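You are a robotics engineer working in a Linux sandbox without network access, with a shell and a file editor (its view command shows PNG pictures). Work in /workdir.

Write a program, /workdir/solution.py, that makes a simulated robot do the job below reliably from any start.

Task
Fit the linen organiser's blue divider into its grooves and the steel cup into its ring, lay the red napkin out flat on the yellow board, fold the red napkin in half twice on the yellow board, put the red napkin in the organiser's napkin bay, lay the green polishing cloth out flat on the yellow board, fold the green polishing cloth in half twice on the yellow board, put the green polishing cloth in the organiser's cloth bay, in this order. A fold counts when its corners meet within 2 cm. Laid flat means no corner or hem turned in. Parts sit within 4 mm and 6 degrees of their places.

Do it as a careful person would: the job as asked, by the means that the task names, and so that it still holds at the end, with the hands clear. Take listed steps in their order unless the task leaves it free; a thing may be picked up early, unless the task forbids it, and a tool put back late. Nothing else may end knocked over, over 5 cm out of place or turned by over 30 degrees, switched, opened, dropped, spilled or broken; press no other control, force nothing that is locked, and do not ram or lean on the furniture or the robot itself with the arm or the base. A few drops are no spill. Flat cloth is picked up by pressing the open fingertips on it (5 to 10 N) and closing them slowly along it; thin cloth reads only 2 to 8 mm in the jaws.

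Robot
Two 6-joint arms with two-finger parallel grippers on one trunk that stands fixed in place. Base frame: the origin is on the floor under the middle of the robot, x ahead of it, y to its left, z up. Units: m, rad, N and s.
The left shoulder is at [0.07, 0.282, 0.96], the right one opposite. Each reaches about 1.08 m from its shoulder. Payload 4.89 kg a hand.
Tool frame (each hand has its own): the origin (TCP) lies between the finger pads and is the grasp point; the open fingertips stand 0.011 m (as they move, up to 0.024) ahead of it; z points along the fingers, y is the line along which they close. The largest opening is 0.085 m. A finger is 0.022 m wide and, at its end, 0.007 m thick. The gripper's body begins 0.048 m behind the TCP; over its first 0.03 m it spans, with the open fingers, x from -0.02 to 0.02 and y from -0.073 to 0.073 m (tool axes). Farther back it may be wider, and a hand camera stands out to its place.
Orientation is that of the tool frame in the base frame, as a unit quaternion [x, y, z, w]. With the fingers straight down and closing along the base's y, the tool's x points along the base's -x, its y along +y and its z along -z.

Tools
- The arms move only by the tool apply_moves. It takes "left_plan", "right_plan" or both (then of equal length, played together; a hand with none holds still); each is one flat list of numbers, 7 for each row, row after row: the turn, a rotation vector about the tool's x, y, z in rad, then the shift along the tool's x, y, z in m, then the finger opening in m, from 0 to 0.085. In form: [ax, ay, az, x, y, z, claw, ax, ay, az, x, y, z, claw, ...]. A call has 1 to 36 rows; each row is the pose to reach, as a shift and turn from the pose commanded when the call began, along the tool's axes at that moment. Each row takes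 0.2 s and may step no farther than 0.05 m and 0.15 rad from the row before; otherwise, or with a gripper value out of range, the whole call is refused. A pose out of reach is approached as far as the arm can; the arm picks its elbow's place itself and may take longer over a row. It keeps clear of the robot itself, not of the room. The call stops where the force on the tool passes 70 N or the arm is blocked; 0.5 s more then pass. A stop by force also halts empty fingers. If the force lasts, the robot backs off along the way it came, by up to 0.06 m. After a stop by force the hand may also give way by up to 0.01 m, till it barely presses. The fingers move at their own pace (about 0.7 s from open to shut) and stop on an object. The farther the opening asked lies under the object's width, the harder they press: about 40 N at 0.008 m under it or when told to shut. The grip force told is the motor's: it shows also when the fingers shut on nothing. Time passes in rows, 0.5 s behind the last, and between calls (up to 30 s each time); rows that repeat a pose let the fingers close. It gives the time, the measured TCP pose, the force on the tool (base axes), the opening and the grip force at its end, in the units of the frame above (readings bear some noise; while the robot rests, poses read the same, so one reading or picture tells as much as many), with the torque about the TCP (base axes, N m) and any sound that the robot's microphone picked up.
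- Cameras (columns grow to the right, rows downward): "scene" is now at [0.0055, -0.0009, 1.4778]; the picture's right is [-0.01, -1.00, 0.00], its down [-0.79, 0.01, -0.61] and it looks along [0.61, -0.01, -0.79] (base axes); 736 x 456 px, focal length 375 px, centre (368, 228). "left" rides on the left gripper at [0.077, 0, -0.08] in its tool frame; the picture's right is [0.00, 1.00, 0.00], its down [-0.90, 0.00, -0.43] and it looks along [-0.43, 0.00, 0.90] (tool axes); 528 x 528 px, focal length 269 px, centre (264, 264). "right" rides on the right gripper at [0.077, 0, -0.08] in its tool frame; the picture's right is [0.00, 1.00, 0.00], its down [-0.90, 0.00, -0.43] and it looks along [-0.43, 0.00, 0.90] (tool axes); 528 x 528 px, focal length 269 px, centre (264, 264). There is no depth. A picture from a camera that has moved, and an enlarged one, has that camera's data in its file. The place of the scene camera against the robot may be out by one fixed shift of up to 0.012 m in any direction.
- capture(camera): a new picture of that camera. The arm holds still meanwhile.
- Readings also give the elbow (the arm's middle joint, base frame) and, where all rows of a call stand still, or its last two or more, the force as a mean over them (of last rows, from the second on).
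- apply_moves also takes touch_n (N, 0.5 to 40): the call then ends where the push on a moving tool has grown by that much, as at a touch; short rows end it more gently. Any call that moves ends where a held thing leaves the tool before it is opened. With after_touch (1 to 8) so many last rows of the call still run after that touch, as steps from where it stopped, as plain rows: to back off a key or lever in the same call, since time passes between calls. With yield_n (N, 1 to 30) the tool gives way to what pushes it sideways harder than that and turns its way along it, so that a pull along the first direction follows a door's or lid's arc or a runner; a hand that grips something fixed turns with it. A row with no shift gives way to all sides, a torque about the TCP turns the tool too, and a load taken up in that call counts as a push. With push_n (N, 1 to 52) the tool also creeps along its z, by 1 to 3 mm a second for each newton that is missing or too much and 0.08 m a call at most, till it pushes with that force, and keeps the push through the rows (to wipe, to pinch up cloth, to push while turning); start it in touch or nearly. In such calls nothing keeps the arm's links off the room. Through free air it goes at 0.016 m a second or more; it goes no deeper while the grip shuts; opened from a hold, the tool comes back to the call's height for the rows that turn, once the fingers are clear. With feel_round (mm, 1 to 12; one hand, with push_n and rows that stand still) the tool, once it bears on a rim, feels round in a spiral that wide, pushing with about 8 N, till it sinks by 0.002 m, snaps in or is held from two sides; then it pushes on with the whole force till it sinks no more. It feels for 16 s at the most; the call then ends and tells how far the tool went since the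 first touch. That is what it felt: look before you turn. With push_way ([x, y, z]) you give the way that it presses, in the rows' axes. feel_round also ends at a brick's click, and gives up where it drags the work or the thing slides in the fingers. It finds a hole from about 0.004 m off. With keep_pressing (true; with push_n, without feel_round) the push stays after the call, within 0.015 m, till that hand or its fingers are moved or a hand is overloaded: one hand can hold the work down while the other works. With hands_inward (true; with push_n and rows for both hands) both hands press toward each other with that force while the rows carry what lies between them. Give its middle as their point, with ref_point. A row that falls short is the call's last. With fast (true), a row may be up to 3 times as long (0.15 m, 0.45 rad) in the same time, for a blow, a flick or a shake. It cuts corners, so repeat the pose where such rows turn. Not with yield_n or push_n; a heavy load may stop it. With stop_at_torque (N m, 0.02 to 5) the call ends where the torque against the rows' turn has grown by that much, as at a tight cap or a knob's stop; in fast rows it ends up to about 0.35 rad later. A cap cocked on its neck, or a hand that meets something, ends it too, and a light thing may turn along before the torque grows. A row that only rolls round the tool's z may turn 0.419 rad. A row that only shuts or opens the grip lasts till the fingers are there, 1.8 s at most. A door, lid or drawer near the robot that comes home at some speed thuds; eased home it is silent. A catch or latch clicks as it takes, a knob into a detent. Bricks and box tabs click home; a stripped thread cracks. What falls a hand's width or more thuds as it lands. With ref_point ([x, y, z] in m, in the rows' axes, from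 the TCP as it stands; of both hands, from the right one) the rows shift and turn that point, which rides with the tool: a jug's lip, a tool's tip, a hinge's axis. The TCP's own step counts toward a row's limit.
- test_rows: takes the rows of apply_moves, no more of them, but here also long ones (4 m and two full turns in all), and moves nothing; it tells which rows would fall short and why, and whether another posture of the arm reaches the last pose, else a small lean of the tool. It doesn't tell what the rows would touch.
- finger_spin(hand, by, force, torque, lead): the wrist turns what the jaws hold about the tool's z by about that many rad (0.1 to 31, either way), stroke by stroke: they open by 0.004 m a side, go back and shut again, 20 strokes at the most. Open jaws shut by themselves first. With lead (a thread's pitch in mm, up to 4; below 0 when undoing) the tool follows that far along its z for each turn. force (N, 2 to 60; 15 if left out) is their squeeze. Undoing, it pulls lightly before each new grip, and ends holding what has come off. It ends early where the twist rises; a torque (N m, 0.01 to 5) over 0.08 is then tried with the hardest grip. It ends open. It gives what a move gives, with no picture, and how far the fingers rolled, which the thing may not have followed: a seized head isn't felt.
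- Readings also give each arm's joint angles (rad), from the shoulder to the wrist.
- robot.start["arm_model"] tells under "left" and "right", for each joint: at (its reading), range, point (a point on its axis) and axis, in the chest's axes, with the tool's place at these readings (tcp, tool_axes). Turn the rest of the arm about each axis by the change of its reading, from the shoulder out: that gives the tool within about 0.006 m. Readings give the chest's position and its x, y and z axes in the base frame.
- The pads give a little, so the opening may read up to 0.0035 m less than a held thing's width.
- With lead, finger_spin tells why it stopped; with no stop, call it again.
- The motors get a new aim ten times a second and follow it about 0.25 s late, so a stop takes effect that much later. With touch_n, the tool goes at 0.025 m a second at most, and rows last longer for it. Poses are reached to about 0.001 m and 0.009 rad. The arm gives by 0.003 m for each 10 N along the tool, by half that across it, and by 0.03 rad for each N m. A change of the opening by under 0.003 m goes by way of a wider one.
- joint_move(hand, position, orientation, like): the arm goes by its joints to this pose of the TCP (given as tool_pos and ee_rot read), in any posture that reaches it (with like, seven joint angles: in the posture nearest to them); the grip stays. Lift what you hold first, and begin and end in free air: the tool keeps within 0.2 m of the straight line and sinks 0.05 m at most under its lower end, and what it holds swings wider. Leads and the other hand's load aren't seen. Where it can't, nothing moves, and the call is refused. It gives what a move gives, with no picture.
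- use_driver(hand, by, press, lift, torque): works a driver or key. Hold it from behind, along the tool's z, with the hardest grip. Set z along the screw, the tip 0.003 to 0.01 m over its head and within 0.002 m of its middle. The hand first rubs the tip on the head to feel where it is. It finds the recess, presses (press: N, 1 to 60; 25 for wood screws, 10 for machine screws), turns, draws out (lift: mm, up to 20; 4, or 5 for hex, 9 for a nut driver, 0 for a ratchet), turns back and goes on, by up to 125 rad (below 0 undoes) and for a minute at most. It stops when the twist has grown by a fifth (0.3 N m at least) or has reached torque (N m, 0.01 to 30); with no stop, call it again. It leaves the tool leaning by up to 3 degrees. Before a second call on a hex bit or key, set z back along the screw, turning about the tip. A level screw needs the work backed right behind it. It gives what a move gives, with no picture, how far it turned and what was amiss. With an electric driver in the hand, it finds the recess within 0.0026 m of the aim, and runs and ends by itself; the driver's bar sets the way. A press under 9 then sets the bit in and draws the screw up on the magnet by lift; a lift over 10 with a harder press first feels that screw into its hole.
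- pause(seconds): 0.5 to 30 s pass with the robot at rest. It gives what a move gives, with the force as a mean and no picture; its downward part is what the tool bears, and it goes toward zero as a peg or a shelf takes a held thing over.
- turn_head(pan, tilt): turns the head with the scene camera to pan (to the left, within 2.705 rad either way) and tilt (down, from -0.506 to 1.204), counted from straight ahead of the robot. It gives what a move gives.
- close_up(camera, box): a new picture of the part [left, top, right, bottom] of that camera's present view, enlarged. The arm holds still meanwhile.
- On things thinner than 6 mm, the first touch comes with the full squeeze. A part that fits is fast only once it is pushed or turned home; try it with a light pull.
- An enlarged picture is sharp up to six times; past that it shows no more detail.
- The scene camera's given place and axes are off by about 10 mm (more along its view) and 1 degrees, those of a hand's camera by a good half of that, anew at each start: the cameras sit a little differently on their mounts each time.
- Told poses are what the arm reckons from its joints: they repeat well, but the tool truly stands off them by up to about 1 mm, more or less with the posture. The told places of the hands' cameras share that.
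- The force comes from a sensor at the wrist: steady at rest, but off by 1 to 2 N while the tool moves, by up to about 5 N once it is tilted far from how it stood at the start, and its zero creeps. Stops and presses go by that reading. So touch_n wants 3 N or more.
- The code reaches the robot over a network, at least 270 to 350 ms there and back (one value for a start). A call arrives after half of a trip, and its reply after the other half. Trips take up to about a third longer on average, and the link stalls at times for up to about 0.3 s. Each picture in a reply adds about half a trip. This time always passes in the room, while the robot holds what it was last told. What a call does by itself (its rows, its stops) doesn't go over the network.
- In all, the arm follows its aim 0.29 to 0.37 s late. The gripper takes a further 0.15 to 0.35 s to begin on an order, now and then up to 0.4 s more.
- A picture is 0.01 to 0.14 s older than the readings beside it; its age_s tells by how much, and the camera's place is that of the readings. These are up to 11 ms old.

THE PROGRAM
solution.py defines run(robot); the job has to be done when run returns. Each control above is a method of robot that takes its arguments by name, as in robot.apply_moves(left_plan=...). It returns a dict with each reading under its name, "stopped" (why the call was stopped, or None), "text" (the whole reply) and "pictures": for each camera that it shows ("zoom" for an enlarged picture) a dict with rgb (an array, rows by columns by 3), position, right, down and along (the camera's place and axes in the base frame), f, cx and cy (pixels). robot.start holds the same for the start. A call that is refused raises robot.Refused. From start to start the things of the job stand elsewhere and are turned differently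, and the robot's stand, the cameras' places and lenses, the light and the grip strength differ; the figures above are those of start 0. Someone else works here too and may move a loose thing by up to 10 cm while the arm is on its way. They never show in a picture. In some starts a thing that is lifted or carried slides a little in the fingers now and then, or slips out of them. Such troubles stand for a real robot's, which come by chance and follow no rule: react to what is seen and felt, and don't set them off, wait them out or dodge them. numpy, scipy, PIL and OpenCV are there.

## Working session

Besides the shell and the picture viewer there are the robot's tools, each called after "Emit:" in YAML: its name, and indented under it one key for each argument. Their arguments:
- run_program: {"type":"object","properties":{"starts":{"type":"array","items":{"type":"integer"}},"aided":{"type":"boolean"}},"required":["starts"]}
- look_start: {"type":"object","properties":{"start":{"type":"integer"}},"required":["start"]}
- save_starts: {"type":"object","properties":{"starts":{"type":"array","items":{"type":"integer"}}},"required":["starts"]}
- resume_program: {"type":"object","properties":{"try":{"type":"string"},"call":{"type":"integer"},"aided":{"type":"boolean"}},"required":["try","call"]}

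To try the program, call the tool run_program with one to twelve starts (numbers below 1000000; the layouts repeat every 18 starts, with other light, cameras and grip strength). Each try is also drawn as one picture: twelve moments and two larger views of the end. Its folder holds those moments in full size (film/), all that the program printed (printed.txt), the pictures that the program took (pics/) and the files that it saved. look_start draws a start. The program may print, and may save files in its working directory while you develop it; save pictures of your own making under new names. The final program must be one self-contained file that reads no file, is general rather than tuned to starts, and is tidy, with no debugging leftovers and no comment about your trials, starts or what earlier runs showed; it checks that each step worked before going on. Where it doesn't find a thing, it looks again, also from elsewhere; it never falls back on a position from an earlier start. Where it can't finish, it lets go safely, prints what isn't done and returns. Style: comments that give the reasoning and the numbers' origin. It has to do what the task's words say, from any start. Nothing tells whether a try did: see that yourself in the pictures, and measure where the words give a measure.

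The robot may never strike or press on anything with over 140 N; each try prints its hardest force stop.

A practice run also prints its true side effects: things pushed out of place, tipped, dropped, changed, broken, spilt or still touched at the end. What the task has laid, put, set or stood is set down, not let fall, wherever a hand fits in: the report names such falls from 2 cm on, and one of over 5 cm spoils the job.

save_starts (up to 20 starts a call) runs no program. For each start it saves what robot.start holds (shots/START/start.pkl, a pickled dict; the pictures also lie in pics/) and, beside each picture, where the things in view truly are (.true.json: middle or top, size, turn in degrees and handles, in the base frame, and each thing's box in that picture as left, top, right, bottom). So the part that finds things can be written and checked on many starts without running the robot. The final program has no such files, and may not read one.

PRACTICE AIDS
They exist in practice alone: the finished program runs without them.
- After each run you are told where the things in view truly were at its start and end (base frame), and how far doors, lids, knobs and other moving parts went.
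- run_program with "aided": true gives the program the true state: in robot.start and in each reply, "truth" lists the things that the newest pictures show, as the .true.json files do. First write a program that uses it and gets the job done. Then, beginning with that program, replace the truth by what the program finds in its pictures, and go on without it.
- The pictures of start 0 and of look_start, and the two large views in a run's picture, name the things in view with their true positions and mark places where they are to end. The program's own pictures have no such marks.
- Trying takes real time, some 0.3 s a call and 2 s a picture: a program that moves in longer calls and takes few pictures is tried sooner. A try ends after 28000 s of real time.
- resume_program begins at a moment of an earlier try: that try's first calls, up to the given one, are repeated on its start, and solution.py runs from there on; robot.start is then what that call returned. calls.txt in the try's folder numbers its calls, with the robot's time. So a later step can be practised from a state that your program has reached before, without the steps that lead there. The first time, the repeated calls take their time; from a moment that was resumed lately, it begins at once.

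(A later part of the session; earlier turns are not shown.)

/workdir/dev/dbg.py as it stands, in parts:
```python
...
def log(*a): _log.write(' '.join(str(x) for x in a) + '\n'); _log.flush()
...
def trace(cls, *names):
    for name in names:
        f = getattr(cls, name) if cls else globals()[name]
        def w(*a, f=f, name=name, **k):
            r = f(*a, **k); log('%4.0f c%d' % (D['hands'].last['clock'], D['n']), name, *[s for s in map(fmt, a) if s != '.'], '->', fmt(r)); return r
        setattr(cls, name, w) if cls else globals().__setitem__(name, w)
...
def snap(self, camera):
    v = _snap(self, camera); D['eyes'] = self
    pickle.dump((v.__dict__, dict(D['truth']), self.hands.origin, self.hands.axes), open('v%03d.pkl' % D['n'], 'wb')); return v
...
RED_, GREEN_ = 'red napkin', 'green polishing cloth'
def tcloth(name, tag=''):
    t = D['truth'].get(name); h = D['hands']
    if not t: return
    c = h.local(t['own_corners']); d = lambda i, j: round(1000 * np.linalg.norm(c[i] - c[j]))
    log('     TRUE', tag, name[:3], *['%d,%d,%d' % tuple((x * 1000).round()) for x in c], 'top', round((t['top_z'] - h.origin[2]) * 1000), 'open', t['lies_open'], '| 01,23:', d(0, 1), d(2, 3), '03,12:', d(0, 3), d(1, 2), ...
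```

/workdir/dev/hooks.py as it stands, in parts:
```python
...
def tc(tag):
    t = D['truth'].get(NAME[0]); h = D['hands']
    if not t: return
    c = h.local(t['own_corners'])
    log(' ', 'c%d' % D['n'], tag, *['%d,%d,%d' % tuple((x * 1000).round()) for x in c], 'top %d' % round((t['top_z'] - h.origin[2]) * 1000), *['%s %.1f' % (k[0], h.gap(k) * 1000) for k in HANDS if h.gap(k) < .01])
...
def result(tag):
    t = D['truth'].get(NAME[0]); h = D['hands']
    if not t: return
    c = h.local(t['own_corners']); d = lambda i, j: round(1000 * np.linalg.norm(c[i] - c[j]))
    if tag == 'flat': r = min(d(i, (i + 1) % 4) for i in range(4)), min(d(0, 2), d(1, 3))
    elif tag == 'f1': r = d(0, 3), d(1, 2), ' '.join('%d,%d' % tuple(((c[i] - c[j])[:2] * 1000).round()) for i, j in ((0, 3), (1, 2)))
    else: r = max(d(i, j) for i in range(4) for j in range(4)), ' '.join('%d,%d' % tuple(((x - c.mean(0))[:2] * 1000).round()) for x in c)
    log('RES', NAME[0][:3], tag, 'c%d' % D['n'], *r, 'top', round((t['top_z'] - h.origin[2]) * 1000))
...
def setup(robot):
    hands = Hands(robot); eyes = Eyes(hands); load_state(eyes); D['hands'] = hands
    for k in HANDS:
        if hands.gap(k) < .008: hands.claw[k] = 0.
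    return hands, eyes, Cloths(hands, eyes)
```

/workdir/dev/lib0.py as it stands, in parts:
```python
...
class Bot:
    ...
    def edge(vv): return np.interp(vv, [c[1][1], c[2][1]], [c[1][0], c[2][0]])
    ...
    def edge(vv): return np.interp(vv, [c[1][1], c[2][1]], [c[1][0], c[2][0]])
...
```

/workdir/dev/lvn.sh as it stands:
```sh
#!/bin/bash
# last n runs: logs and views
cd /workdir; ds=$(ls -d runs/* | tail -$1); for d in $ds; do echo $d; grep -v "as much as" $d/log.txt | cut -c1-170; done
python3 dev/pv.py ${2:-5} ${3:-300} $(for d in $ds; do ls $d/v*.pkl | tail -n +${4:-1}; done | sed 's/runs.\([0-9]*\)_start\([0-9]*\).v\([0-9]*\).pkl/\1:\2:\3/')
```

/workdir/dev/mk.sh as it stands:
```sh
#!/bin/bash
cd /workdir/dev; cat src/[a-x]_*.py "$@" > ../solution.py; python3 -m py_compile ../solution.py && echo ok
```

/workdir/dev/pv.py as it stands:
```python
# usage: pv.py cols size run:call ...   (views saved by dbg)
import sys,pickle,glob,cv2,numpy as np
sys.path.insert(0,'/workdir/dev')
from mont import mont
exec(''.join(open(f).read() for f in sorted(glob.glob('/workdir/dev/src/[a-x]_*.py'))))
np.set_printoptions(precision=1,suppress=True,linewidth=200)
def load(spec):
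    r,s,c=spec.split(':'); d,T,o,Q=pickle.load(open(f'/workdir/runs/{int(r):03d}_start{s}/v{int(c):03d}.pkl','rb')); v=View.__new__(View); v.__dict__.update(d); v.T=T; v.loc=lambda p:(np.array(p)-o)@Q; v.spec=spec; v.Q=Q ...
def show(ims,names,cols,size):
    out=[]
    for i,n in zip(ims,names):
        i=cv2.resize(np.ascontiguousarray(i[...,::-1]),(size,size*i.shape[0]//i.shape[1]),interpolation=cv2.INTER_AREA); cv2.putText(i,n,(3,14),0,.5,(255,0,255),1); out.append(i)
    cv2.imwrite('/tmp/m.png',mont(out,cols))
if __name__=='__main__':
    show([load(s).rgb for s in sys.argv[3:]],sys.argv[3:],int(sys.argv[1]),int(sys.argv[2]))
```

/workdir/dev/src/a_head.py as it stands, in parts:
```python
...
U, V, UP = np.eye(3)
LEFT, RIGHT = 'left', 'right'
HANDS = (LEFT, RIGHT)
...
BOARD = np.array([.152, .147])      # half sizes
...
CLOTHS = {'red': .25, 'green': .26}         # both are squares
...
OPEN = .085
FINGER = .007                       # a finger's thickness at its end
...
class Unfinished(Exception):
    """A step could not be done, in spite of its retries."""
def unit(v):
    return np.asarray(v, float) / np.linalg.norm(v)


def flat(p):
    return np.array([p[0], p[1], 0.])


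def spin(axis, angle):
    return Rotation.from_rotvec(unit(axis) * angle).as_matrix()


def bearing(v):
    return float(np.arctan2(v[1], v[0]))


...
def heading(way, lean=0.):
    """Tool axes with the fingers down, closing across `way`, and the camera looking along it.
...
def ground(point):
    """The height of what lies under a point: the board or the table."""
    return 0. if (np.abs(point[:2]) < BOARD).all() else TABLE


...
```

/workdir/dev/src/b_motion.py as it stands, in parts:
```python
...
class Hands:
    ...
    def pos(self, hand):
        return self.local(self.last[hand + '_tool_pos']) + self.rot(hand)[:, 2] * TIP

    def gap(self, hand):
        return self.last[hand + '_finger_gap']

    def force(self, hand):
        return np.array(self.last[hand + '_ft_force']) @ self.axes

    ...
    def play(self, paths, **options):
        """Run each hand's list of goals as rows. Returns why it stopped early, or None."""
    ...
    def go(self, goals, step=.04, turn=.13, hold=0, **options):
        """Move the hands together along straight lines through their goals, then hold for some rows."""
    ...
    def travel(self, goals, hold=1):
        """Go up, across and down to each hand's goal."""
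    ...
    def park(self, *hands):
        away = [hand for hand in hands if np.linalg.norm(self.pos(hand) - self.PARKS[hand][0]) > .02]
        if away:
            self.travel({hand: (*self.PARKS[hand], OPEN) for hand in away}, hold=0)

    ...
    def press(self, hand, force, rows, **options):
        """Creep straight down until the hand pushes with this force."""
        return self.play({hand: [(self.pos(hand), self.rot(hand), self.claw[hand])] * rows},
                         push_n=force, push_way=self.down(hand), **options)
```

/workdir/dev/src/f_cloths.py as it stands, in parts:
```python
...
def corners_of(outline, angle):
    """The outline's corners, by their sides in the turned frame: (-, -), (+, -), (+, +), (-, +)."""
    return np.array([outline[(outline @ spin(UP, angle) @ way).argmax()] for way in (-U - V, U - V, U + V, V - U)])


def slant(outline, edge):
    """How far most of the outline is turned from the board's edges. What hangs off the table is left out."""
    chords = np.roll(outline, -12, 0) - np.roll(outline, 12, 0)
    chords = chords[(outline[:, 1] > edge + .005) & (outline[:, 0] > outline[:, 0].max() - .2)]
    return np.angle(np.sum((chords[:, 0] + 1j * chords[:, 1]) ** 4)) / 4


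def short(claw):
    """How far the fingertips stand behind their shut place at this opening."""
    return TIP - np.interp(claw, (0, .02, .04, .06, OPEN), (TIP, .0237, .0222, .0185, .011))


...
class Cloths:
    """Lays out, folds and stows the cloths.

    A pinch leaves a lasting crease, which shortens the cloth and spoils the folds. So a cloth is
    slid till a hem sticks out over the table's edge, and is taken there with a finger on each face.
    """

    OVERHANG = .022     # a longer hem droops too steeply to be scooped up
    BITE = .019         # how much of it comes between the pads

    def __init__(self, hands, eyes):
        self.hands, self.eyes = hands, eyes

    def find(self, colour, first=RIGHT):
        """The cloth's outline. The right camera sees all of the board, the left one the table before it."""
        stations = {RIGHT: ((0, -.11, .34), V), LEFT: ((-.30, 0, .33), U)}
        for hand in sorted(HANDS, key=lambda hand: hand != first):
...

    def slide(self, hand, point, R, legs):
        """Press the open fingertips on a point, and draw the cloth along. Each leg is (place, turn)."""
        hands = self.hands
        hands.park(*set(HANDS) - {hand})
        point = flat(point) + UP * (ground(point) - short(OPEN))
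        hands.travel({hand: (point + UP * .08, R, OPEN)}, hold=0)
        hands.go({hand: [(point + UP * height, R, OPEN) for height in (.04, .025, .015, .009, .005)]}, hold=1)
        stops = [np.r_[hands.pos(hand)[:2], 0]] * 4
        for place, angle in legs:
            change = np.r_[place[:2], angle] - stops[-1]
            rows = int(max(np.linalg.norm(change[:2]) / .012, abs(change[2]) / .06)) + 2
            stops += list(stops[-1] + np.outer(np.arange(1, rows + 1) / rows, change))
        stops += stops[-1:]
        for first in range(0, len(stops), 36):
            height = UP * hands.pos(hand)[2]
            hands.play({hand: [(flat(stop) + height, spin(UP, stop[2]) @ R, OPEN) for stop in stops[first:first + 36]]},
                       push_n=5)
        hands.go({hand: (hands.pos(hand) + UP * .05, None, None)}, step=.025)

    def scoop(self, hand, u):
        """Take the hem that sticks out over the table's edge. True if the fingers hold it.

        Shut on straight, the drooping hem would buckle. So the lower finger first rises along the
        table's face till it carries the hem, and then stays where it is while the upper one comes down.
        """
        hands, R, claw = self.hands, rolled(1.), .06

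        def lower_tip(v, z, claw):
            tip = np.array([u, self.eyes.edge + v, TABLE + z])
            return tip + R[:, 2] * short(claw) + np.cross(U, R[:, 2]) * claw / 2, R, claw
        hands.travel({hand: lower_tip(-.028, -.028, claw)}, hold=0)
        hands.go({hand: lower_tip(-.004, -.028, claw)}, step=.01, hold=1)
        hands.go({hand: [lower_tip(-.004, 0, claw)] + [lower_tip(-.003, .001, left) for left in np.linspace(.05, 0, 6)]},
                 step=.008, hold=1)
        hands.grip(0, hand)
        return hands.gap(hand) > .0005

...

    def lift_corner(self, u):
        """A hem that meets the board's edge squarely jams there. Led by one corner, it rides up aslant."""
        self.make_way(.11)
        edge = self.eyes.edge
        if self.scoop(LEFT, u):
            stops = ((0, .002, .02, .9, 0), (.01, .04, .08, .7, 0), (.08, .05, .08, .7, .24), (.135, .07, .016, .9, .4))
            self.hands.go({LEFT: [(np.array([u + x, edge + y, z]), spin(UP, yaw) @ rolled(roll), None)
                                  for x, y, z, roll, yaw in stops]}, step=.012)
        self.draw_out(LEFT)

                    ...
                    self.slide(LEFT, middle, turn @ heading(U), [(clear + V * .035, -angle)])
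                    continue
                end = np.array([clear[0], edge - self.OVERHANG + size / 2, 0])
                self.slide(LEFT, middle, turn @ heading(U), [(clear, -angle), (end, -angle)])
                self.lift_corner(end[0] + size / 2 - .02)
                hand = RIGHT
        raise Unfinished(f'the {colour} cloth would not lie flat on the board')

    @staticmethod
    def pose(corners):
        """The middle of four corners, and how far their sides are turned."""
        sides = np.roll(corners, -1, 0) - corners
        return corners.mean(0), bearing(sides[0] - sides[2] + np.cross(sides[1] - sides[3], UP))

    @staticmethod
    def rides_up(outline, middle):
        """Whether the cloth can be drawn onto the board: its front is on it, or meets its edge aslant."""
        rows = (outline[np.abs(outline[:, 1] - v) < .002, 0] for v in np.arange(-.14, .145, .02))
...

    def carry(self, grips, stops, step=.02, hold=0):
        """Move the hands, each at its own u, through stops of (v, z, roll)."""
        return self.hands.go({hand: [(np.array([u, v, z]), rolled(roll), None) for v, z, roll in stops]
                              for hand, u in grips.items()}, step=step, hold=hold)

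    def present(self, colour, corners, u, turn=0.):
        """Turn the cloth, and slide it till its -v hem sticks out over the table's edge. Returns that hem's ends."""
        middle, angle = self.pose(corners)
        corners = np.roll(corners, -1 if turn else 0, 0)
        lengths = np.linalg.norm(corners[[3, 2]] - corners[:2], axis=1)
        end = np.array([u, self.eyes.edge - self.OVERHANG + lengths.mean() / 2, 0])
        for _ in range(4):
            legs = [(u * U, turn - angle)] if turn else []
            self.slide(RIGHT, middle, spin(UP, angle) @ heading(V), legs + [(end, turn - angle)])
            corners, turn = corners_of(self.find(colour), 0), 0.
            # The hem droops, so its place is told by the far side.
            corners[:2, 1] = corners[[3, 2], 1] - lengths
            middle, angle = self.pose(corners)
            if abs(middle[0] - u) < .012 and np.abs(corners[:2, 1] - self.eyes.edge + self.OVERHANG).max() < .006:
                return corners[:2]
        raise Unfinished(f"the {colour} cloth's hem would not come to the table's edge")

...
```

View /tmp/m.png

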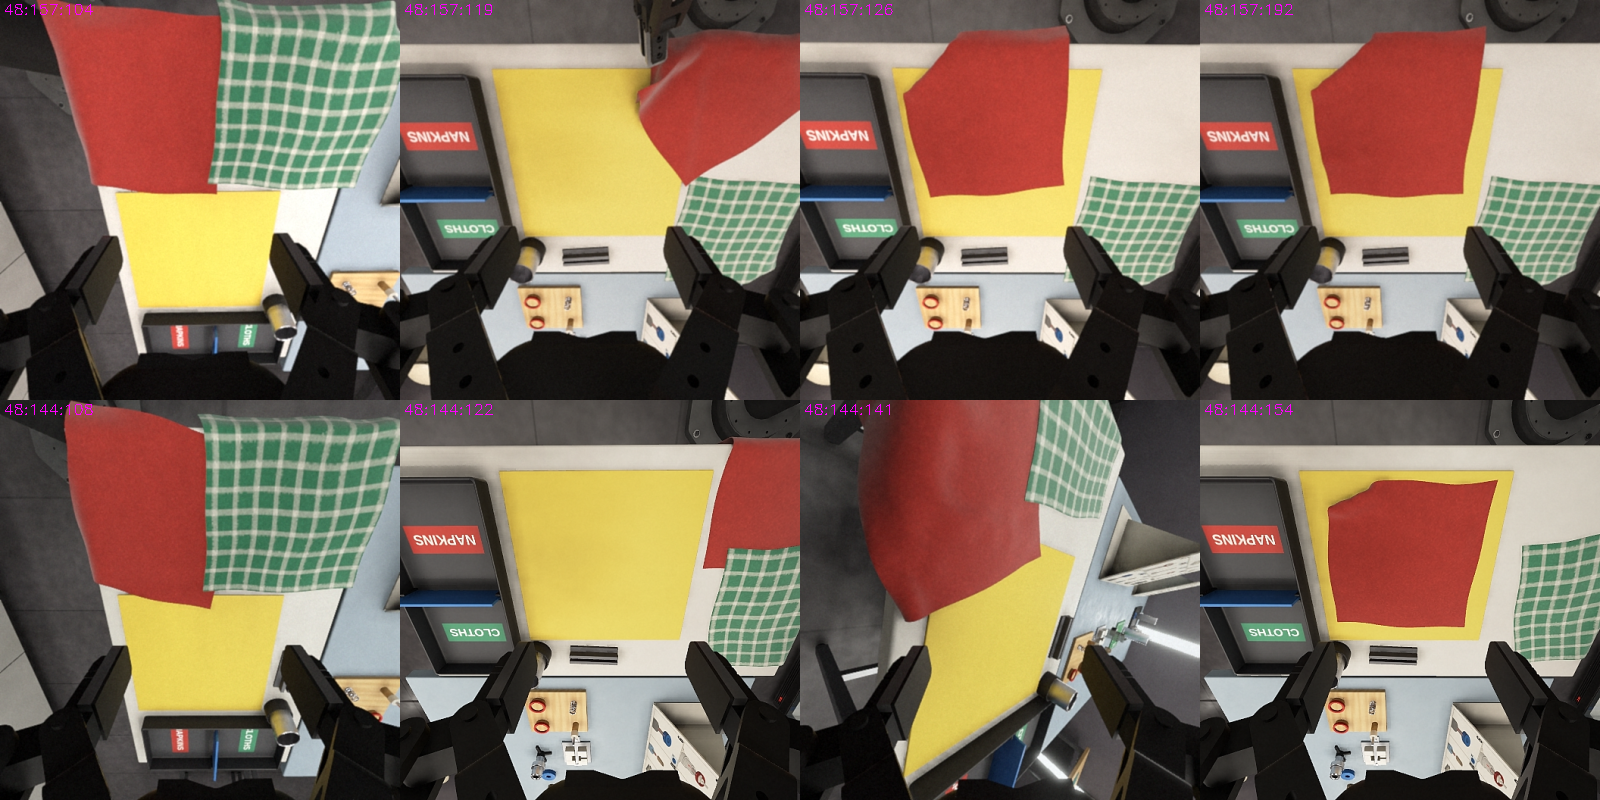

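```bash
cd /workdir/dev
python3 - <<'E'
s=open('src/f_cloths.py').read()
a=s.index("    def slide(self"); b=s.index("    def scoop(self")
s=s[:a]+'''    def slide(self, hand, point, R, legs):
        """Press the open fingertips on a point, and draw the cloth along. Each leg is (place, turn, opening)."""
        hands = self.hands
        hands.park(*set(HANDS) - {hand})
        point = flat(point) + UP * (ground(point) - short(OPEN))
        hands.travel({hand: (point + UP * .08, R, OPEN)}, hold=0)
        hands.go({hand: [(point + UP * height, R, OPEN) for height in (.04, .025, .015, .009, .005)]}, hold=1)
        stops = [np.r_[hands.pos(hand)[:2], 0, OPEN]] * 4
        for place, angle, claw in legs:
            change = np.r_[place[:2], angle, claw] - stops[-1]
            rows = int(max(np.linalg.norm(change[:2]) / .012, abs(change[2]) / .06, abs(change[3]) / .003)) + 2
            stops += list(stops[-1] + np.outer(np.arange(1, rows + 1) / rows, change))
        stops += stops[-1:]
        for first in range(0, len(stops), 36):
            height = hands.pos(hand)[2] + short(hands.claw[hand])
            hands.play({hand: [(np.array([u, v, height - short(claw)]), spin(UP, angle) @ R, claw)
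                               for u, v, angle, claw in stops[first:first + 36]]}, push_n=5)
        hands.go({hand: (hands.pos(hand) + UP * .05, None, None)}, step=.025)

'''+s[b:]
a=s.index("    def lift_corner(self"); b=s.index("    @staticmethod\n    def pose")
s=s[:a]+'''    def lift_corner(self, corner, angle):
        """Bring a corner up the board's edge: shut by a little, the fingers raise an arch that runs out to it."""
        way, claw = spin(UP, angle) @ unit(U - V), self.ARCH
        point = corner - way * .068
        # It goes on till the forward finger is 3 mm from the edge.
        end = np.array([-BOARD[0] - .003 + way[1] * (OPEN / 2 + FINGER) - way[0] * .011, point[1], 0])
        end[1] += max(-BOARD[1] + .025 - corner[1], 0)
        self.slide(LEFT, point, heading(way), [(point, 0, claw), (end, 0, claw), (end, 0, OPEN)])

    def lay_out(self, colour):
        """Bring the open cloth to the middle of the board. Returns its corners."""
        step, hand = -BOARD[0], LEFT
        for _ in range(12):
            outline = self.find(colour, hand)
            corners = corners_of(outline, slant(outline, self.eyes.edge))
            angle = bearing(corners[2] - corners[1]) - np.pi / 2
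            turn, middle, hand = spin(UP, angle), corners.mean(0), LEFT
            hem = outline[((outline - corners[1]) @ turn @ U > -.012) & (np.abs(outline[:, 1]) < BOARD[1])]
            behind = hem[hem[:, 0] < step + .004]
            if middle[0] > step + .05:
                middle, angle = self.pose(corners)
                if np.abs(middle).max() < .012 and abs(angle) < .06:
                    return corners
                self.slide(RIGHT, middle, spin(UP, angle) @ heading(V), [(0 * U, -angle, OPEN)])
                hand = RIGHT
            elif len(hem) and hem[:, 0].min() > step + .03:
                # The fingers cannot climb the edge either, so they press on the part that is over it.
                middle = corners[1:3].mean(0) - turn @ U * CLOTHS[colour] / 2
                across = np.clip(outline[np.abs(outline[:, 0] - step - .025) < .001, 1], -BOARD[1], BOARD[1])
                point = np.array([step + .015, (across.min() + across.max()) / 2, 0])
                self.slide(LEFT, point, heading(U), [(point + U * .03, 0, OPEN), (turn.T @ (point - middle), -angle, OPEN)])
                hand = RIGHT
            elif len(behind) < len(hem) - 10:
                # Where a hem crosses the edge aslant, the part on the board lifts the next part up.
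                pivot, by = middle, 0.
                if len(behind):
                    lead = np.sign(hem[:, 1].mean() - behind[:, 1].mean())
                    pivot, by = behind[(behind[:, 1] * lead).argmax()], -lead * max(self.SLANT + lead * angle, 0)
                middle[0] = min(middle[0], step - .09)
                turned = pivot + spin(UP, by) @ (middle - pivot)
                level = turned - V * max(turned[1], 0)
                self.slide(LEFT, middle, spin(UP, -by) @ heading(U),
                           [(place, by, OPEN) for place in (turned, level, level * V + U * (step - .016))])
            elif angle > .7 * self.SLANT and -BOARD[1] < corners[1][1] < 0 and corners[1][0] > step - .03:
                self.lift_corner(corners[1], angle)
            else:
                by = self.SLANT - angle
                arm = spin(UP, by) @ (middle - corners[1])
                back = np.array([min(corners[1][0], step - .008), corners[1][1], 0]) + arm
                self.slide(LEFT, middle, spin(UP, -by) @ heading(U),
                           [(back, by, OPEN), (np.array([step - .008, -.1, 0]) + arm, by, OPEN)])
        raise Unfinished(f'the {colour} cloth would not lie flat on the board')

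'''+s[b:]
a=s.index("    @staticmethod\n    def rides_up"); b=s.index("    def carry(self")
s=s[:a]+s[b:]
s=s.replace("legs = [(u * U, turn - angle)] if turn else []","legs = [(u * U, turn - angle, OPEN)] if turn else []").replace("legs + [(end, turn - angle)])","legs + [(end, turn - angle, OPEN)])")
s=s.replace("    BITE = .019 ","    SLANT = .3\n    ARCH = .072\n    BITE = .019 ")
open('src/f_cloths.py','w').write(s)
E
cat > x13.py <<'E'
trace(Cloths, 'lift_corner')
def run(robot):
    hands, eyes, cl = setup(robot)
    try:
        hands.park(*HANDS)
        cl.lay_out('red'); result('flat'); tcloth(GREEN_)
    except Exception: log(traceback.format_exc()[-400:])
E
./mk.sh dbg.py hooks.py x13.py; ls state | tr '\n' ' '
```

```text
ok
100.pkl 101.pkl 102.pkl 103.pkl 104.pkl 108.pkl 111.pkl 113.pkl 116.pkl 117.pkl 119.pkl 124.pkl 126.pkl 127.pkl 128.pkl 129.pkl 131.pkl 133.pkl 134.pkl 135.pkl 137.pkl 138.pkl 141.pkl 142.pkl 144.pkl 147.pkl 149.pkl 152.pkl 154.pkl 157.pkl 
```

Emit:
run_program:
  starts: [141,142,157,144]
  aided: true

```text
start 141: the program ran to its end; ended at 110 s after 46 calls; force stops 0; side effects: none; picture: runs/049_start141/film.png
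truly, at the start (base frame, m): divider middle [0.795, 0.131, 0.773], turned -45.0 degrees; straw cup middle [0.694, 0.227, 0.775], turned 135.0 degrees; red napkin middle [0.384, 0.131, 0.737], its own corners [[0.214, 0.138, 0.705], [0.395, -0.032, 0.708], [0.556, 0.133, 0.741], [0.382, 0.298, 0.719]], 96% lying open; yellow board top [0.651, -0.01, 0.744], turned -45.0 degrees; organiser's napkin bay top [0.799, -0.229, 0.745], turned -45.0 degrees; green polishing cloth middle [0.533, 0.282, 0.739], its own corners [[0.35, 0.28, 0.715], [0.519, 0.098, 0.742], [0.713, 0.275, 0.741], [0.541, 0.46, 0.722]], 100% lying open; organiser's cloth bay top [0.922, -0.106, 0.745], turned -45.0 degrees; divider rest middle [0.795, 0.131, 0.75], turned -45.0 degrees; linen organiser middle [0.84, -0.147, 0.757], turned -45.0 degrees; measure leaflet middle [0.885, 0.529, 0.873], turned 45.0 degrees
truly, at the end (base frame, m): divider middle [0.795, 0.131, 0.773], turned -45.0 degrees; straw cup middle [0.694, 0.227, 0.775], turned 135.0 degrees; red napkin middle [0.667, -0.016, 0.746], its own corners [[0.487, -0.039, 0.745], [0.656, -0.107, 0.745], [0.828, -0.015, 0.745], [0.648, 0.153, 0.745]], 94% lying open; yellow board top [0.651, -0.01, 0.744], turned -45.0 degrees; organiser's napkin bay top [0.799, -0.229, 0.745], turned -45.0 degrees; green polishing cloth middle [0.535, 0.282, 0.739], its own corners [[0.356, 0.271, 0.712], [0.528, 0.099, 0.741], [0.714, 0.276, 0.741], [0.54, 0.459, 0.721]], 100% lying open; organiser's cloth bay top [0.922, -0.106, 0.745], turned -45.0 degrees; divider rest middle [0.795, 0.131, 0.75], turned -45.0 degrees; linen organiser middle [0.84, -0.147, 0.757], turned -45.0 degrees; valve spring middle [0.933, 0.17, 0.763], turned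 135.0 degrees

start 142: the program ran to its end; ended at 165 s after 73 calls; force stops 0; side effects: none; picture: runs/049_start142/film.png
truly, at the start (base frame, m): divider middle [0.761, 0.025, 0.773], turned -43.0 degrees; straw cup middle [0.657, 0.113, 0.775], turned 131.0 degrees; red napkin middle [0.361, 0.035, 0.739], its own corners [[0.179, 0.032, 0.733], [0.358, -0.141, 0.731], [0.534, 0.035, 0.741], [0.358, 0.208, 0.73]], 100% lying open; yellow board top [0.615, -0.116, 0.744], turned -45.0 degrees; organiser's napkin bay top [0.764, -0.335, 0.745], turned -45.0 degrees; green polishing cloth middle [0.511, 0.171, 0.741], its own corners [[0.32, 0.162, 0.739], [0.511, -0.013, 0.747], [0.692, 0.177, 0.741], [0.503, 0.351, 0.73]], 100% lying open; organiser's cloth bay top [0.887, -0.212, 0.745], turned -45.0 degrees; measure leaflet middle [0.849, 0.423, 0.873], turned 45.0 degrees; divider rest middle [0.761, 0.025, 0.75], turned -43.0 degrees; valve spring middle [0.898, 0.064, 0.763], turned 135.0 degrees; plunger middle [0.955, 0.12, 0.777], turned 135.0 degrees; linen organiser middle [0.804, -0.253, 0.757], turned -45.0 degrees; drying board middle [0.958, 0.06, 0.756], turned 45.0 degrees
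truly, at the end (base frame, m): divider middle [0.761, 0.025, 0.773], turned -43.0 degrees; straw cup middle [0.657, 0.113, 0.775], turned 131.0 degrees; red napkin middle [0.47, -0.074, 0.752], its own corners [[0.361, -0.127, 0.69], [0.493, -0.106, 0.745], [0.503, 0.031, 0.741], [0.435, -0.007, 0.741]], 45% lying open; yellow board top [0.615, -0.116, 0.744], turned -45.0 degrees; organiser's napkin bay top [0.764, -0.335, 0.745], turned -45.0 degrees; green polishing cloth middle [0.518, 0.158, 0.741], its own corners [[0.333, 0.122, 0.741], [0.55, -0.019, 0.745], [0.692, 0.179, 0.741], [0.486, 0.336, 0.735]], 100% lying open; organiser's cloth bay top [0.887, -0.212, 0.745], turned -45.0 degrees; divider rest middle [0.761, 0.025, 0.75], turned -43.0 degrees; linen organiser middle [0.804, -0.253, 0.757], turned -45.0 degrees

start 157: the program ran to its end; ended at 166 s after 73 calls; force stops 0; side effects: none; picture: runs/049_start157/film.png
truly, at the start (base frame, m): divider middle [0.826, 0.169, 0.773], turned -39.0 degrees; straw cup middle [0.732, 0.253, 0.775], turned 137.0 degrees; red napkin middle [0.433, 0.167, 0.739], its own corners [[0.251, 0.179, 0.734], [0.425, 0.002, 0.71], [0.605, 0.154, 0.746], [0.443, 0.341, 0.738]], 100% lying open; yellow board top [0.686, 0.025, 0.744], turned -45.0 degrees; organiser's napkin bay top [0.834, -0.194, 0.745], turned -45.0 degrees; green polishing cloth middle [0.593, 0.34, 0.739], its own corners [[0.408, 0.34, 0.721], [0.581, 0.156, 0.742], [0.774, 0.335, 0.741], [0.595, 0.504, 0.705]], 100% lying open; organiser's cloth bay top [0.957, -0.071, 0.745], turned -45.0 degrees; measure leaflet middle [0.92, 0.565, 0.873], turned 45.0 degrees; linen organiser middle [0.875, -0.111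, 0.757], turned -45.0 degrees; divider rest middle [0.826, 0.169, 0.75], turned -39.0 degrees; valve spring middle [0.969, 0.205, 0.763], turned 135.0 degrees; plunger middle [1.025, 0.262, 0.777], turned 135.0 degrees
truly, at the end (base frame, m): divider middle [0.826, 0.169, 0.773], turned -39.0 degrees; straw cup middle [0.732, 0.253, 0.775], turned 137.0 degrees; red napkin middle [0.549, 0.074, 0.749], its own corners [[0.426, 0.006, 0.69], [0.574, 0.01, 0.745], [0.635, 0.191, 0.76], [0.514, 0.138, 0.741]], 58% lying open; yellow board top [0.686, 0.025, 0.744], turned -45.0 degrees; organiser's napkin bay top [0.834, -0.194, 0.745], turned -45.0 degrees; green polishing cloth middle [0.594, 0.34, 0.739], its own corners [[0.416, 0.332, 0.711], [0.58, 0.167, 0.766], [0.774, 0.335, 0.741], [0.596, 0.504, 0.705]], 99% lying open; organiser's cloth bay top [0.957, -0.071, 0.745], turned -45.0 degrees; divider rest middle [0.826, 0.169, 0.75], turned -39.0 degrees; linen organiser middle [0.875, -0.111, 0.757], turned -45.0 degrees

start 144: the program ran to its end; ended at 51 s after 22 calls; force stops 0; side effects: none; picture: runs/049_start144/film.png
truly, at the start (base frame, m): divider middle [0.856, 0.049, 0.773], turned -47.0 degrees; straw cup middle [0.77, 0.16, 0.775], turned 129.0 degrees; red napkin middle [0.476, 0.061, 0.739], its own corners [[0.304, 0.094, 0.717], [0.448, -0.091, 0.698], [0.644, 0.02, 0.747], [0.512, 0.231, 0.741]], 100% lying open; yellow board top [0.721, -0.081, 0.744], turned -45.0 degrees; organiser's napkin bay top [0.87, -0.3, 0.745], turned -45.0 degrees; green polishing cloth middle [0.612, 0.219, 0.739], its own corners [[0.43, 0.203, 0.715], [0.611, 0.035, 0.745], [0.792, 0.225, 0.741], [0.616, 0.388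, 0.709]], 100% lying open; organiser's cloth bay top [0.993, -0.177, 0.745], turned -45.0 degrees
truly, at the end (base frame, m): divider middle [0.856, 0.049, 0.773], turned -47.0 degrees; straw cup middle [0.77, 0.16, 0.775], turned 129.0 degrees; red napkin middle [0.726, -0.081, 0.744], its own corners [[0.544, -0.085, 0.745], [0.721, -0.258, 0.745], [0.898, -0.081, 0.745], [0.719, 0.092, 0.745]], 100% lying open; yellow board top [0.721, -0.081, 0.744], turned -45.0 degrees; organiser's napkin bay top [0.87, -0.3, 0.745], turned -45.0 degrees; green polishing cloth middle [0.612, 0.219, 0.738], its own corners [[0.43, 0.202, 0.715], [0.611, 0.035, 0.741], [0.792, 0.225, 0.741], [0.616, 0.388, 0.709]], 100% lying open; organiser's cloth bay top [0.993, -0.177, 0.745], turned -45.0 degrees; divider rest middle [0.856, 0.049, 0.75], turned -47.0 degrees; linen organiser middle [0.91, -0.217, 0.757], turned -45.0 degrees; valve spring middle [1.004, 0.099, 0.763], turned 135.0 degrees
```

```bash
cd /workdir; dev/lvn.sh 4 6 300
```

```text
runs/049_start141
     seen -405,-186 -172,-181 -169,-17 -401,-6
  c7 slide -371,-213,-35 -154,-147,-3 -208,41,-3 -402,-9,-57 top 27
     seen -381,-187 -158,-143 -195,-3 -393,2
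  c13 slide -328,-196,-60 -155,-134,-3 -207,42,-3 -408,-18,-53 top 28
  32 c13 lift_corner [-158.0,-143.0,0.0] 0.2584 -> None
     seen -356,-185 -151,-134 -184,-2 -394,-3
  c19 slide -293,-198,-66 -162,-114,1 -206,43,-3 -409,-40,-43 top 33
  47 c19 lift_corner [-151.0,-134.0,0.0] 0.245 -> None
     seen -337,-184 -131,-117 -196,9 -395,-18
  c25 slide -199,-195,-69 -114,-93,1 -138,68,2 -348,-52,-3 top 28
     seen -249,-182 -63,-125 -139,67 -345,-51
  c31 slide -142,-189,-71 -62,-92,1 -70,66,1 -277,-51,-3 top 21
     seen -186,-182 -8,-125 -70,64 -275,-51
  c37 slide -54,-177,-3 84,-63,1 122,113,1 -118,62,1 top 21
     seen -50,-174 118,-111 121,112 -116,61
  c44 slide -96,-136,1 72,-65,1 129,122,1 -117,114,1 top 21
     seen -93,-134 99,-98 127,122 -116,110
RES red flat c46 182 260 top 21
     TRUE  gre -408,-9,-32 -164,-9,-3 -157,248,-3 -410,255,-23 top 6 open 1.0 | 01,23: 245 253 03,12: 263 257 02,13: 359 361
runs/049_start142
     seen -402,-196 -170,-186 -165,-2 -400,-12
  c7 slide -387,-204,-11 -158,-128,-3 -217,44,-3 -393,20,-64 top 28
     seen -381,-197 -162,-124 -194,6 -387,-5
  c13 slide -341,-212,-39 -153,-126,-3 -214,44,-3 -395,-2,-59 top 25
  31 c13 lift_corner [-162.0,-124.0,0.0] 0.2414 -> None
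     seen -355,-185 -153,-131 -193,25 -390,-12
  c19 slide -305,-202,-57 -163,-111,-2 -214,44,-3 -403,-29,-51 top 25
  46 c19 lift_corner [-153.0,-131.0,0.0] 0.251 -> None
     seen -334,-182 -134,-120 -195,27 -389,-12
  c25 slide -210,-195,-62 -119,-91,1 -180,56,-3 -355,-43,-3 top 29
     seen -242,-184 -68,-122 -135,15 -350,-42
  c31 slide -183,-190,-50 -105,-84,1 -172,55,-3 -282,-47,-3 top 37
     seen -194,-183 -51,-111 -134,37 -278,-47
  c37 slide -174,-190,-51 -95,-79,1 -183,46,-3 -217,-48,-3 top 40
     seen -160,-183 -44,-106 -126,37 -214,-48
  c43 slide -173,-188,-52 -95,-79,1 -187,38,-3 -209,-51,-3 top 41
     seen -158,-185 -44,-108 -128,38 -205,-51
  c49 slide -173,-188,-53 -95,-79,1 -190,34,-3 -209,-54,-3 top 41
     seen -160,-184 -44,-109 -129,39 -206,-53
  c55 slide -172,-188,-53 -95,-79,1 -190,32,-3 -202,-52,-3 top 41
     seen -162,-184 -44,-107 -124,39 -193,8
  c61 slide -173,-188,-53 -95,-79,1 -184,24,-3 -202,-51,-3 top 42
     seen -156,-185 -43,-108 -121,39 -198,-51
  c67 slide -172,-188,-53 -94,-79,1 -184,24,-3 -204,-51,-3 top 43
     seen -160,-185 -43,-108 -121,39 -201,-51
  c73 slide -172,-188,-54 -94,-79,1 -184,24,-3 -205,-50,-3 top 43
Traceback (most recent call last):
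  File "solution.py", line 1107, in run
    cl.lay_out('red'); result('flat'); tcloth(GREEN_)
    ~~~~~~~~~~^^^^^^^
  File "solution.py", line 938, in lay_out
    raise Unfinished(f'the {colour} cloth would not lie flat on the board')
<run_path>.Unfinished: the red cloth would not lie flat on the board

runs/049_start144
     seen -402,-166 -178,-178 -127,16 -378,1
  c7 slide -330,-158,-3 -92,-202,-41 -29,20,1 -270,75,-3 top 5
     seen -327,-155 -86,-177 -30,18 -276,5
  c13 slide -116,-157,1 133,-149,1 126,103,1 -122,92,1 top 3
     seen -112,-154 132,-145 126,104 -121,91
  c20 slide -124,-129,1 124,-126,1 124,124,1 -125,120,1 top 3
     seen -122,-126 123,-126 125,123 -122,121
RES red flat c22 248 350 top 3
     TRUE  gre -407,-5,-29 -161,4,-3 -167,266,-3 -406,258,-35 top 0 open 1.0 | 01,23: 248 242 03,12: 263 262 02,13: 364 354
runs/049_start157
     seen -408,-191 -171,-179 -152,30 -391,30
  c7 slide -384,-211,-23 -153,-143,-2 -225,37,16 -398,19,-65 top 20
     seen -387,-188 -158,-139 -200,31 -389,31
  c13 slide -338,-206,-45 -153,-133,-2 -227,36,11 -403,-3,-57 top 20
  32 c13 lift_corner [-158.0,-139.0,0.0] 0.2422 -> None
     seen -358,-182 -151,-135 -187,21 -388,21
  c19 slide -306,-205,-52 -158,-117,-1 -227,38,11 -407,-25,-48 top 21
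  47 c19 lift_corner [-151.0,-135.0,0.0] 0.2268 -> None
     seen -336,-183 -131,-121 -184,22 -390,2
  c25 slide -216,-202,-55 -106,-98,2 -166,42,13 -354,-30,-2 top 19
     seen -247,-182 -63,-121 -157,65 -349,-29
  c31 slide -174,-187,-56 -75,-90,2 -152,71,25 -283,-32,-2 top 31
     seen -180,-181 -28,-110 -144,82 -280,-32
  c37 slide -180,-189,-47 -72,-90,2 -152,82,17 -214,-34,-2 top 39
     seen -183,-178 -27,-112 -147,85 -212,-34
  c43 slide -180,-189,-47 -72,-90,2 -153,83,17 -201,-30,-2 top 40
     seen -190,-178 -26,-111 -147,84 -199,-31
  c49 slide -180,-189,-47 -72,-90,2 -154,83,17 -200,-32,-2 top 40
     seen -187,-178 -26,-111 -147,84 -199,-33
  c55 slide -174,-197,-51 -71,-89,2 -154,83,17 -201,-34,-2 top 39
     seen -190,-180 -26,-112 -147,84 -200,-36
  c61 slide -173,-199,-52 -70,-90,2 -154,83,17 -202,-37,-2 top 39
     seen -184,-182 -25,-111 -147,83 -200,-38
  c67 slide -171,-197,-52 -69,-90,2 -153,82,17 -201,-40,-2 top 38
     seen -188,-181 -24,-112 -146,83 -199,-40
  c73 slide -169,-197,-53 -68,-89,2 -153,82,17 -201,-41,-2 top 39
Traceback (most recent call last):
  File "solution.py", line 1107, in run
    cl.lay_out('red'); result('flat'); tcloth(GREEN_)
    ~~~~~~~~~~^^^^^^^
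  File "solution.py", line 938, in lay_out
    raise Unfinished(f'the {colour} cloth would not lie flat on the board')
<run_path>.Unfinished: the red cloth would not lie flat on the board
```

View /tmp/m.png

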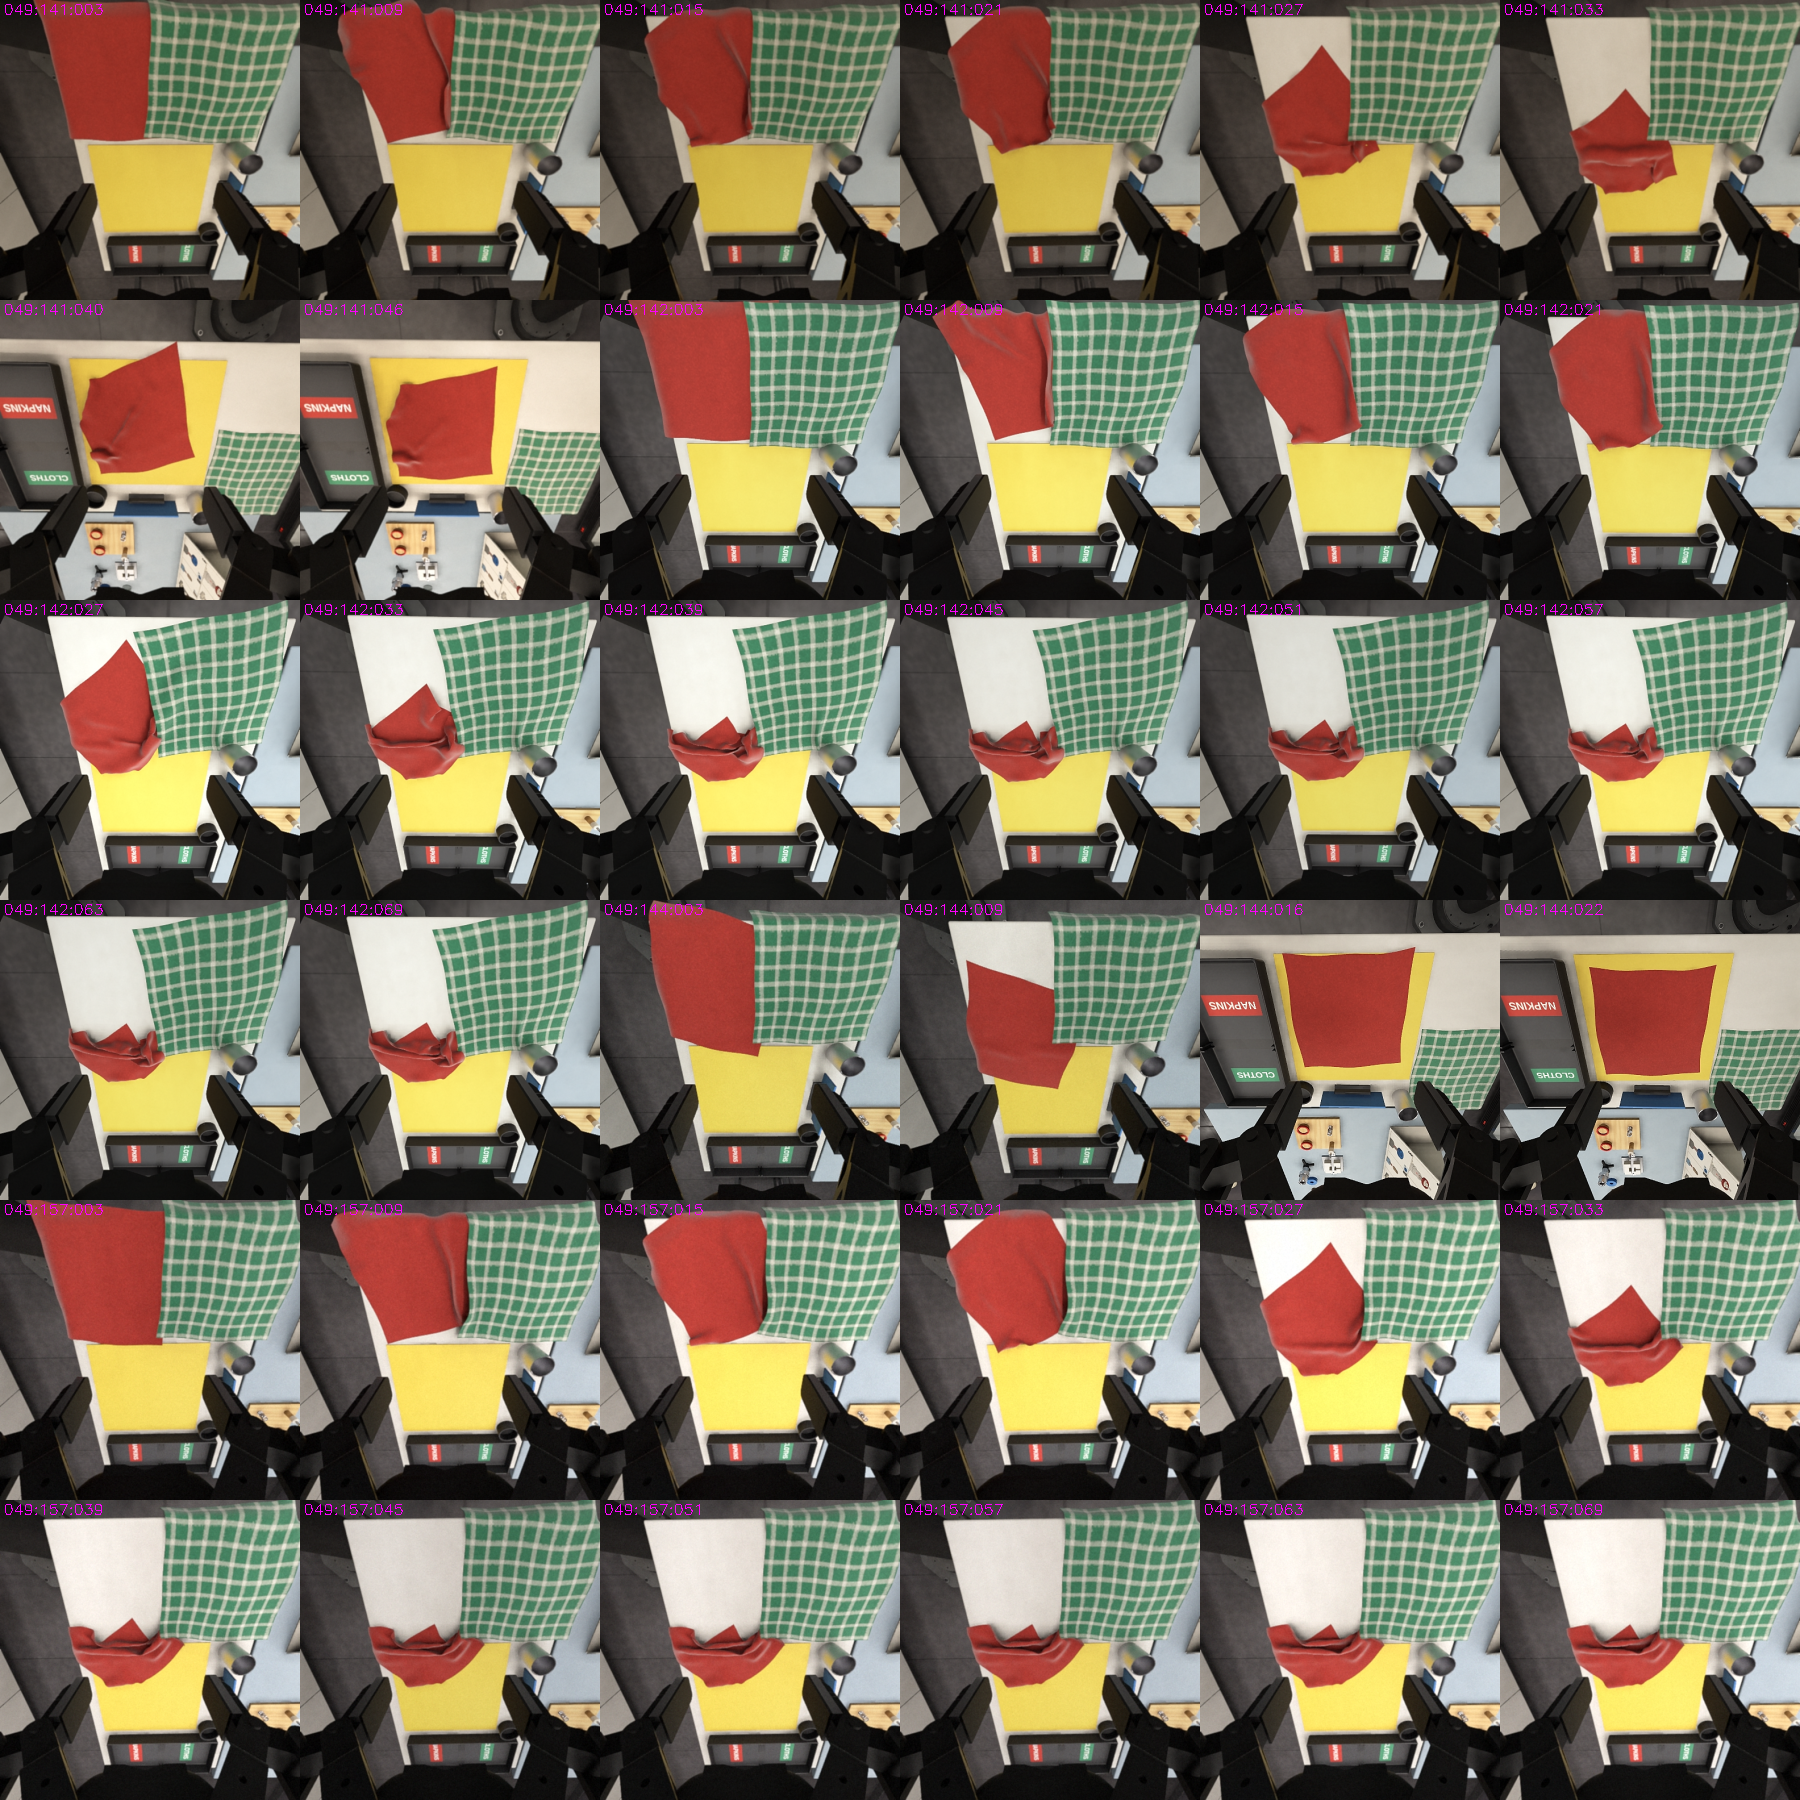

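```bash
cd /workdir/dev; cat > x14.py <<'E'
def run(robot):
    hands, eyes, cl = setup(robot)
    try:
        corners = corners_of(cl.find('red'), 0)
        for k, hand, dist, c0, claws in ((1, RIGHT, .068, .085, (.078, .07, .06, .05)), (2, RIGHT, .05, .06, (.054, .048, .04)), (3, RIGHT, .04, .045, (.04, .035, .028)), (0, RIGHT, .06, .085, (.078, .07, .06))):
            way = unit(corners[k]); point = corners[k] - way * dist
            R = heading(way if k in (2, 3) else -way if k == 0 else way)
            p = point - UP * short(c0)
            hands.travel({hand: (p + UP * .08, R, c0)}, hold=0)
            hands.go({hand: [(p + UP * height, R, c0) for height in (.04, .025, .015, .009, .005)]}, hold=1)
            hands.press(hand, 6, 5)
            def to(b):
                a = hands.claw[hand]; n = int(abs(b - a) / .003) + 2; base = hands.pos(hand) + UP * short(a)
                hands.play({hand: [(base - UP * short(c) + U * 1e-4 * (i % 2), R, c) for i, c in enumerate(list(np.linspace(a, b, n)) + [b] * 3)]}, push_n=6)
                tc('k%d claw %.0f gap %.0f f %.1f' % (k, b * 1e3, hands.gap(hand) * 1e3, hands.force(hand)[2]))
            for c in claws: to(c)
            eyes.snap(hand)
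            to(c0)
            hands.go({hand: (hands.pos(hand) + UP * .05, None, None)}, step=.025); tc('up')
        cl.find('red')
    except Exception: log(traceback.format_exc()[-400:])
E
./mk.sh dbg.py hooks.py x14.py
```

```text
ok
```

Emit:
resume_program:
  try: "049_start144"
  call: 22
  aided: true

```text
start 144: the program ran to its end; ended at 153 s after 41 calls; force stops 0; side effects: none; picture: runs/050_start144/film.png
truly, at the start (base frame, m): divider middle [0.856, 0.049, 0.773], turned -47.0 degrees; straw cup middle [0.77, 0.16, 0.775], turned 129.0 degrees; red napkin middle [0.476, 0.061, 0.739], its own corners [[0.304, 0.094, 0.717], [0.448, -0.091, 0.698], [0.644, 0.02, 0.747], [0.512, 0.231, 0.741]], 100% lying open; yellow board top [0.721, -0.081, 0.744], turned -45.0 degrees; organiser's napkin bay top [0.87, -0.3, 0.745], turned -45.0 degrees; green polishing cloth middle [0.612, 0.219, 0.739], its own corners [[0.43, 0.203, 0.715], [0.611, 0.035, 0.745], [0.792, 0.225, 0.741], [0.616, 0.388, 0.709]], 100% lying open; organiser's cloth bay top [0.993, -0.177, 0.745], turned -45.0 degrees
truly, at the end (base frame, m): divider middle [0.856, 0.049, 0.773], turned -47.0 degrees; straw cup middle [0.77, 0.16, 0.775], turned 129.0 degrees; red napkin middle [0.727, -0.08, 0.745], its own corners [[0.547, -0.084, 0.745], [0.721, -0.256, 0.745], [0.899, -0.079, 0.745], [0.719, 0.09, 0.745]], 100% lying open; yellow board top [0.721, -0.081, 0.744], turned -45.0 degrees; organiser's napkin bay top [0.87, -0.3, 0.745], turned -45.0 degrees; green polishing cloth middle [0.612, 0.219, 0.738], its own corners [[0.43, 0.202, 0.715], [0.611, 0.035, 0.741], [0.792, 0.225, 0.741], [0.616, 0.388, 0.709]], 100% lying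 open; organiser's cloth bay top [0.993, -0.177, 0.745], turned -45.0 degrees; divider rest middle [0.856, 0.049, 0.75], turned -47.0 degrees; linen organiser middle [0.91, -0.217, 0.757], turned -45.0 degrees; valve spring middle [1.004, 0.099, 0.763], turned 135.0 degrees
```

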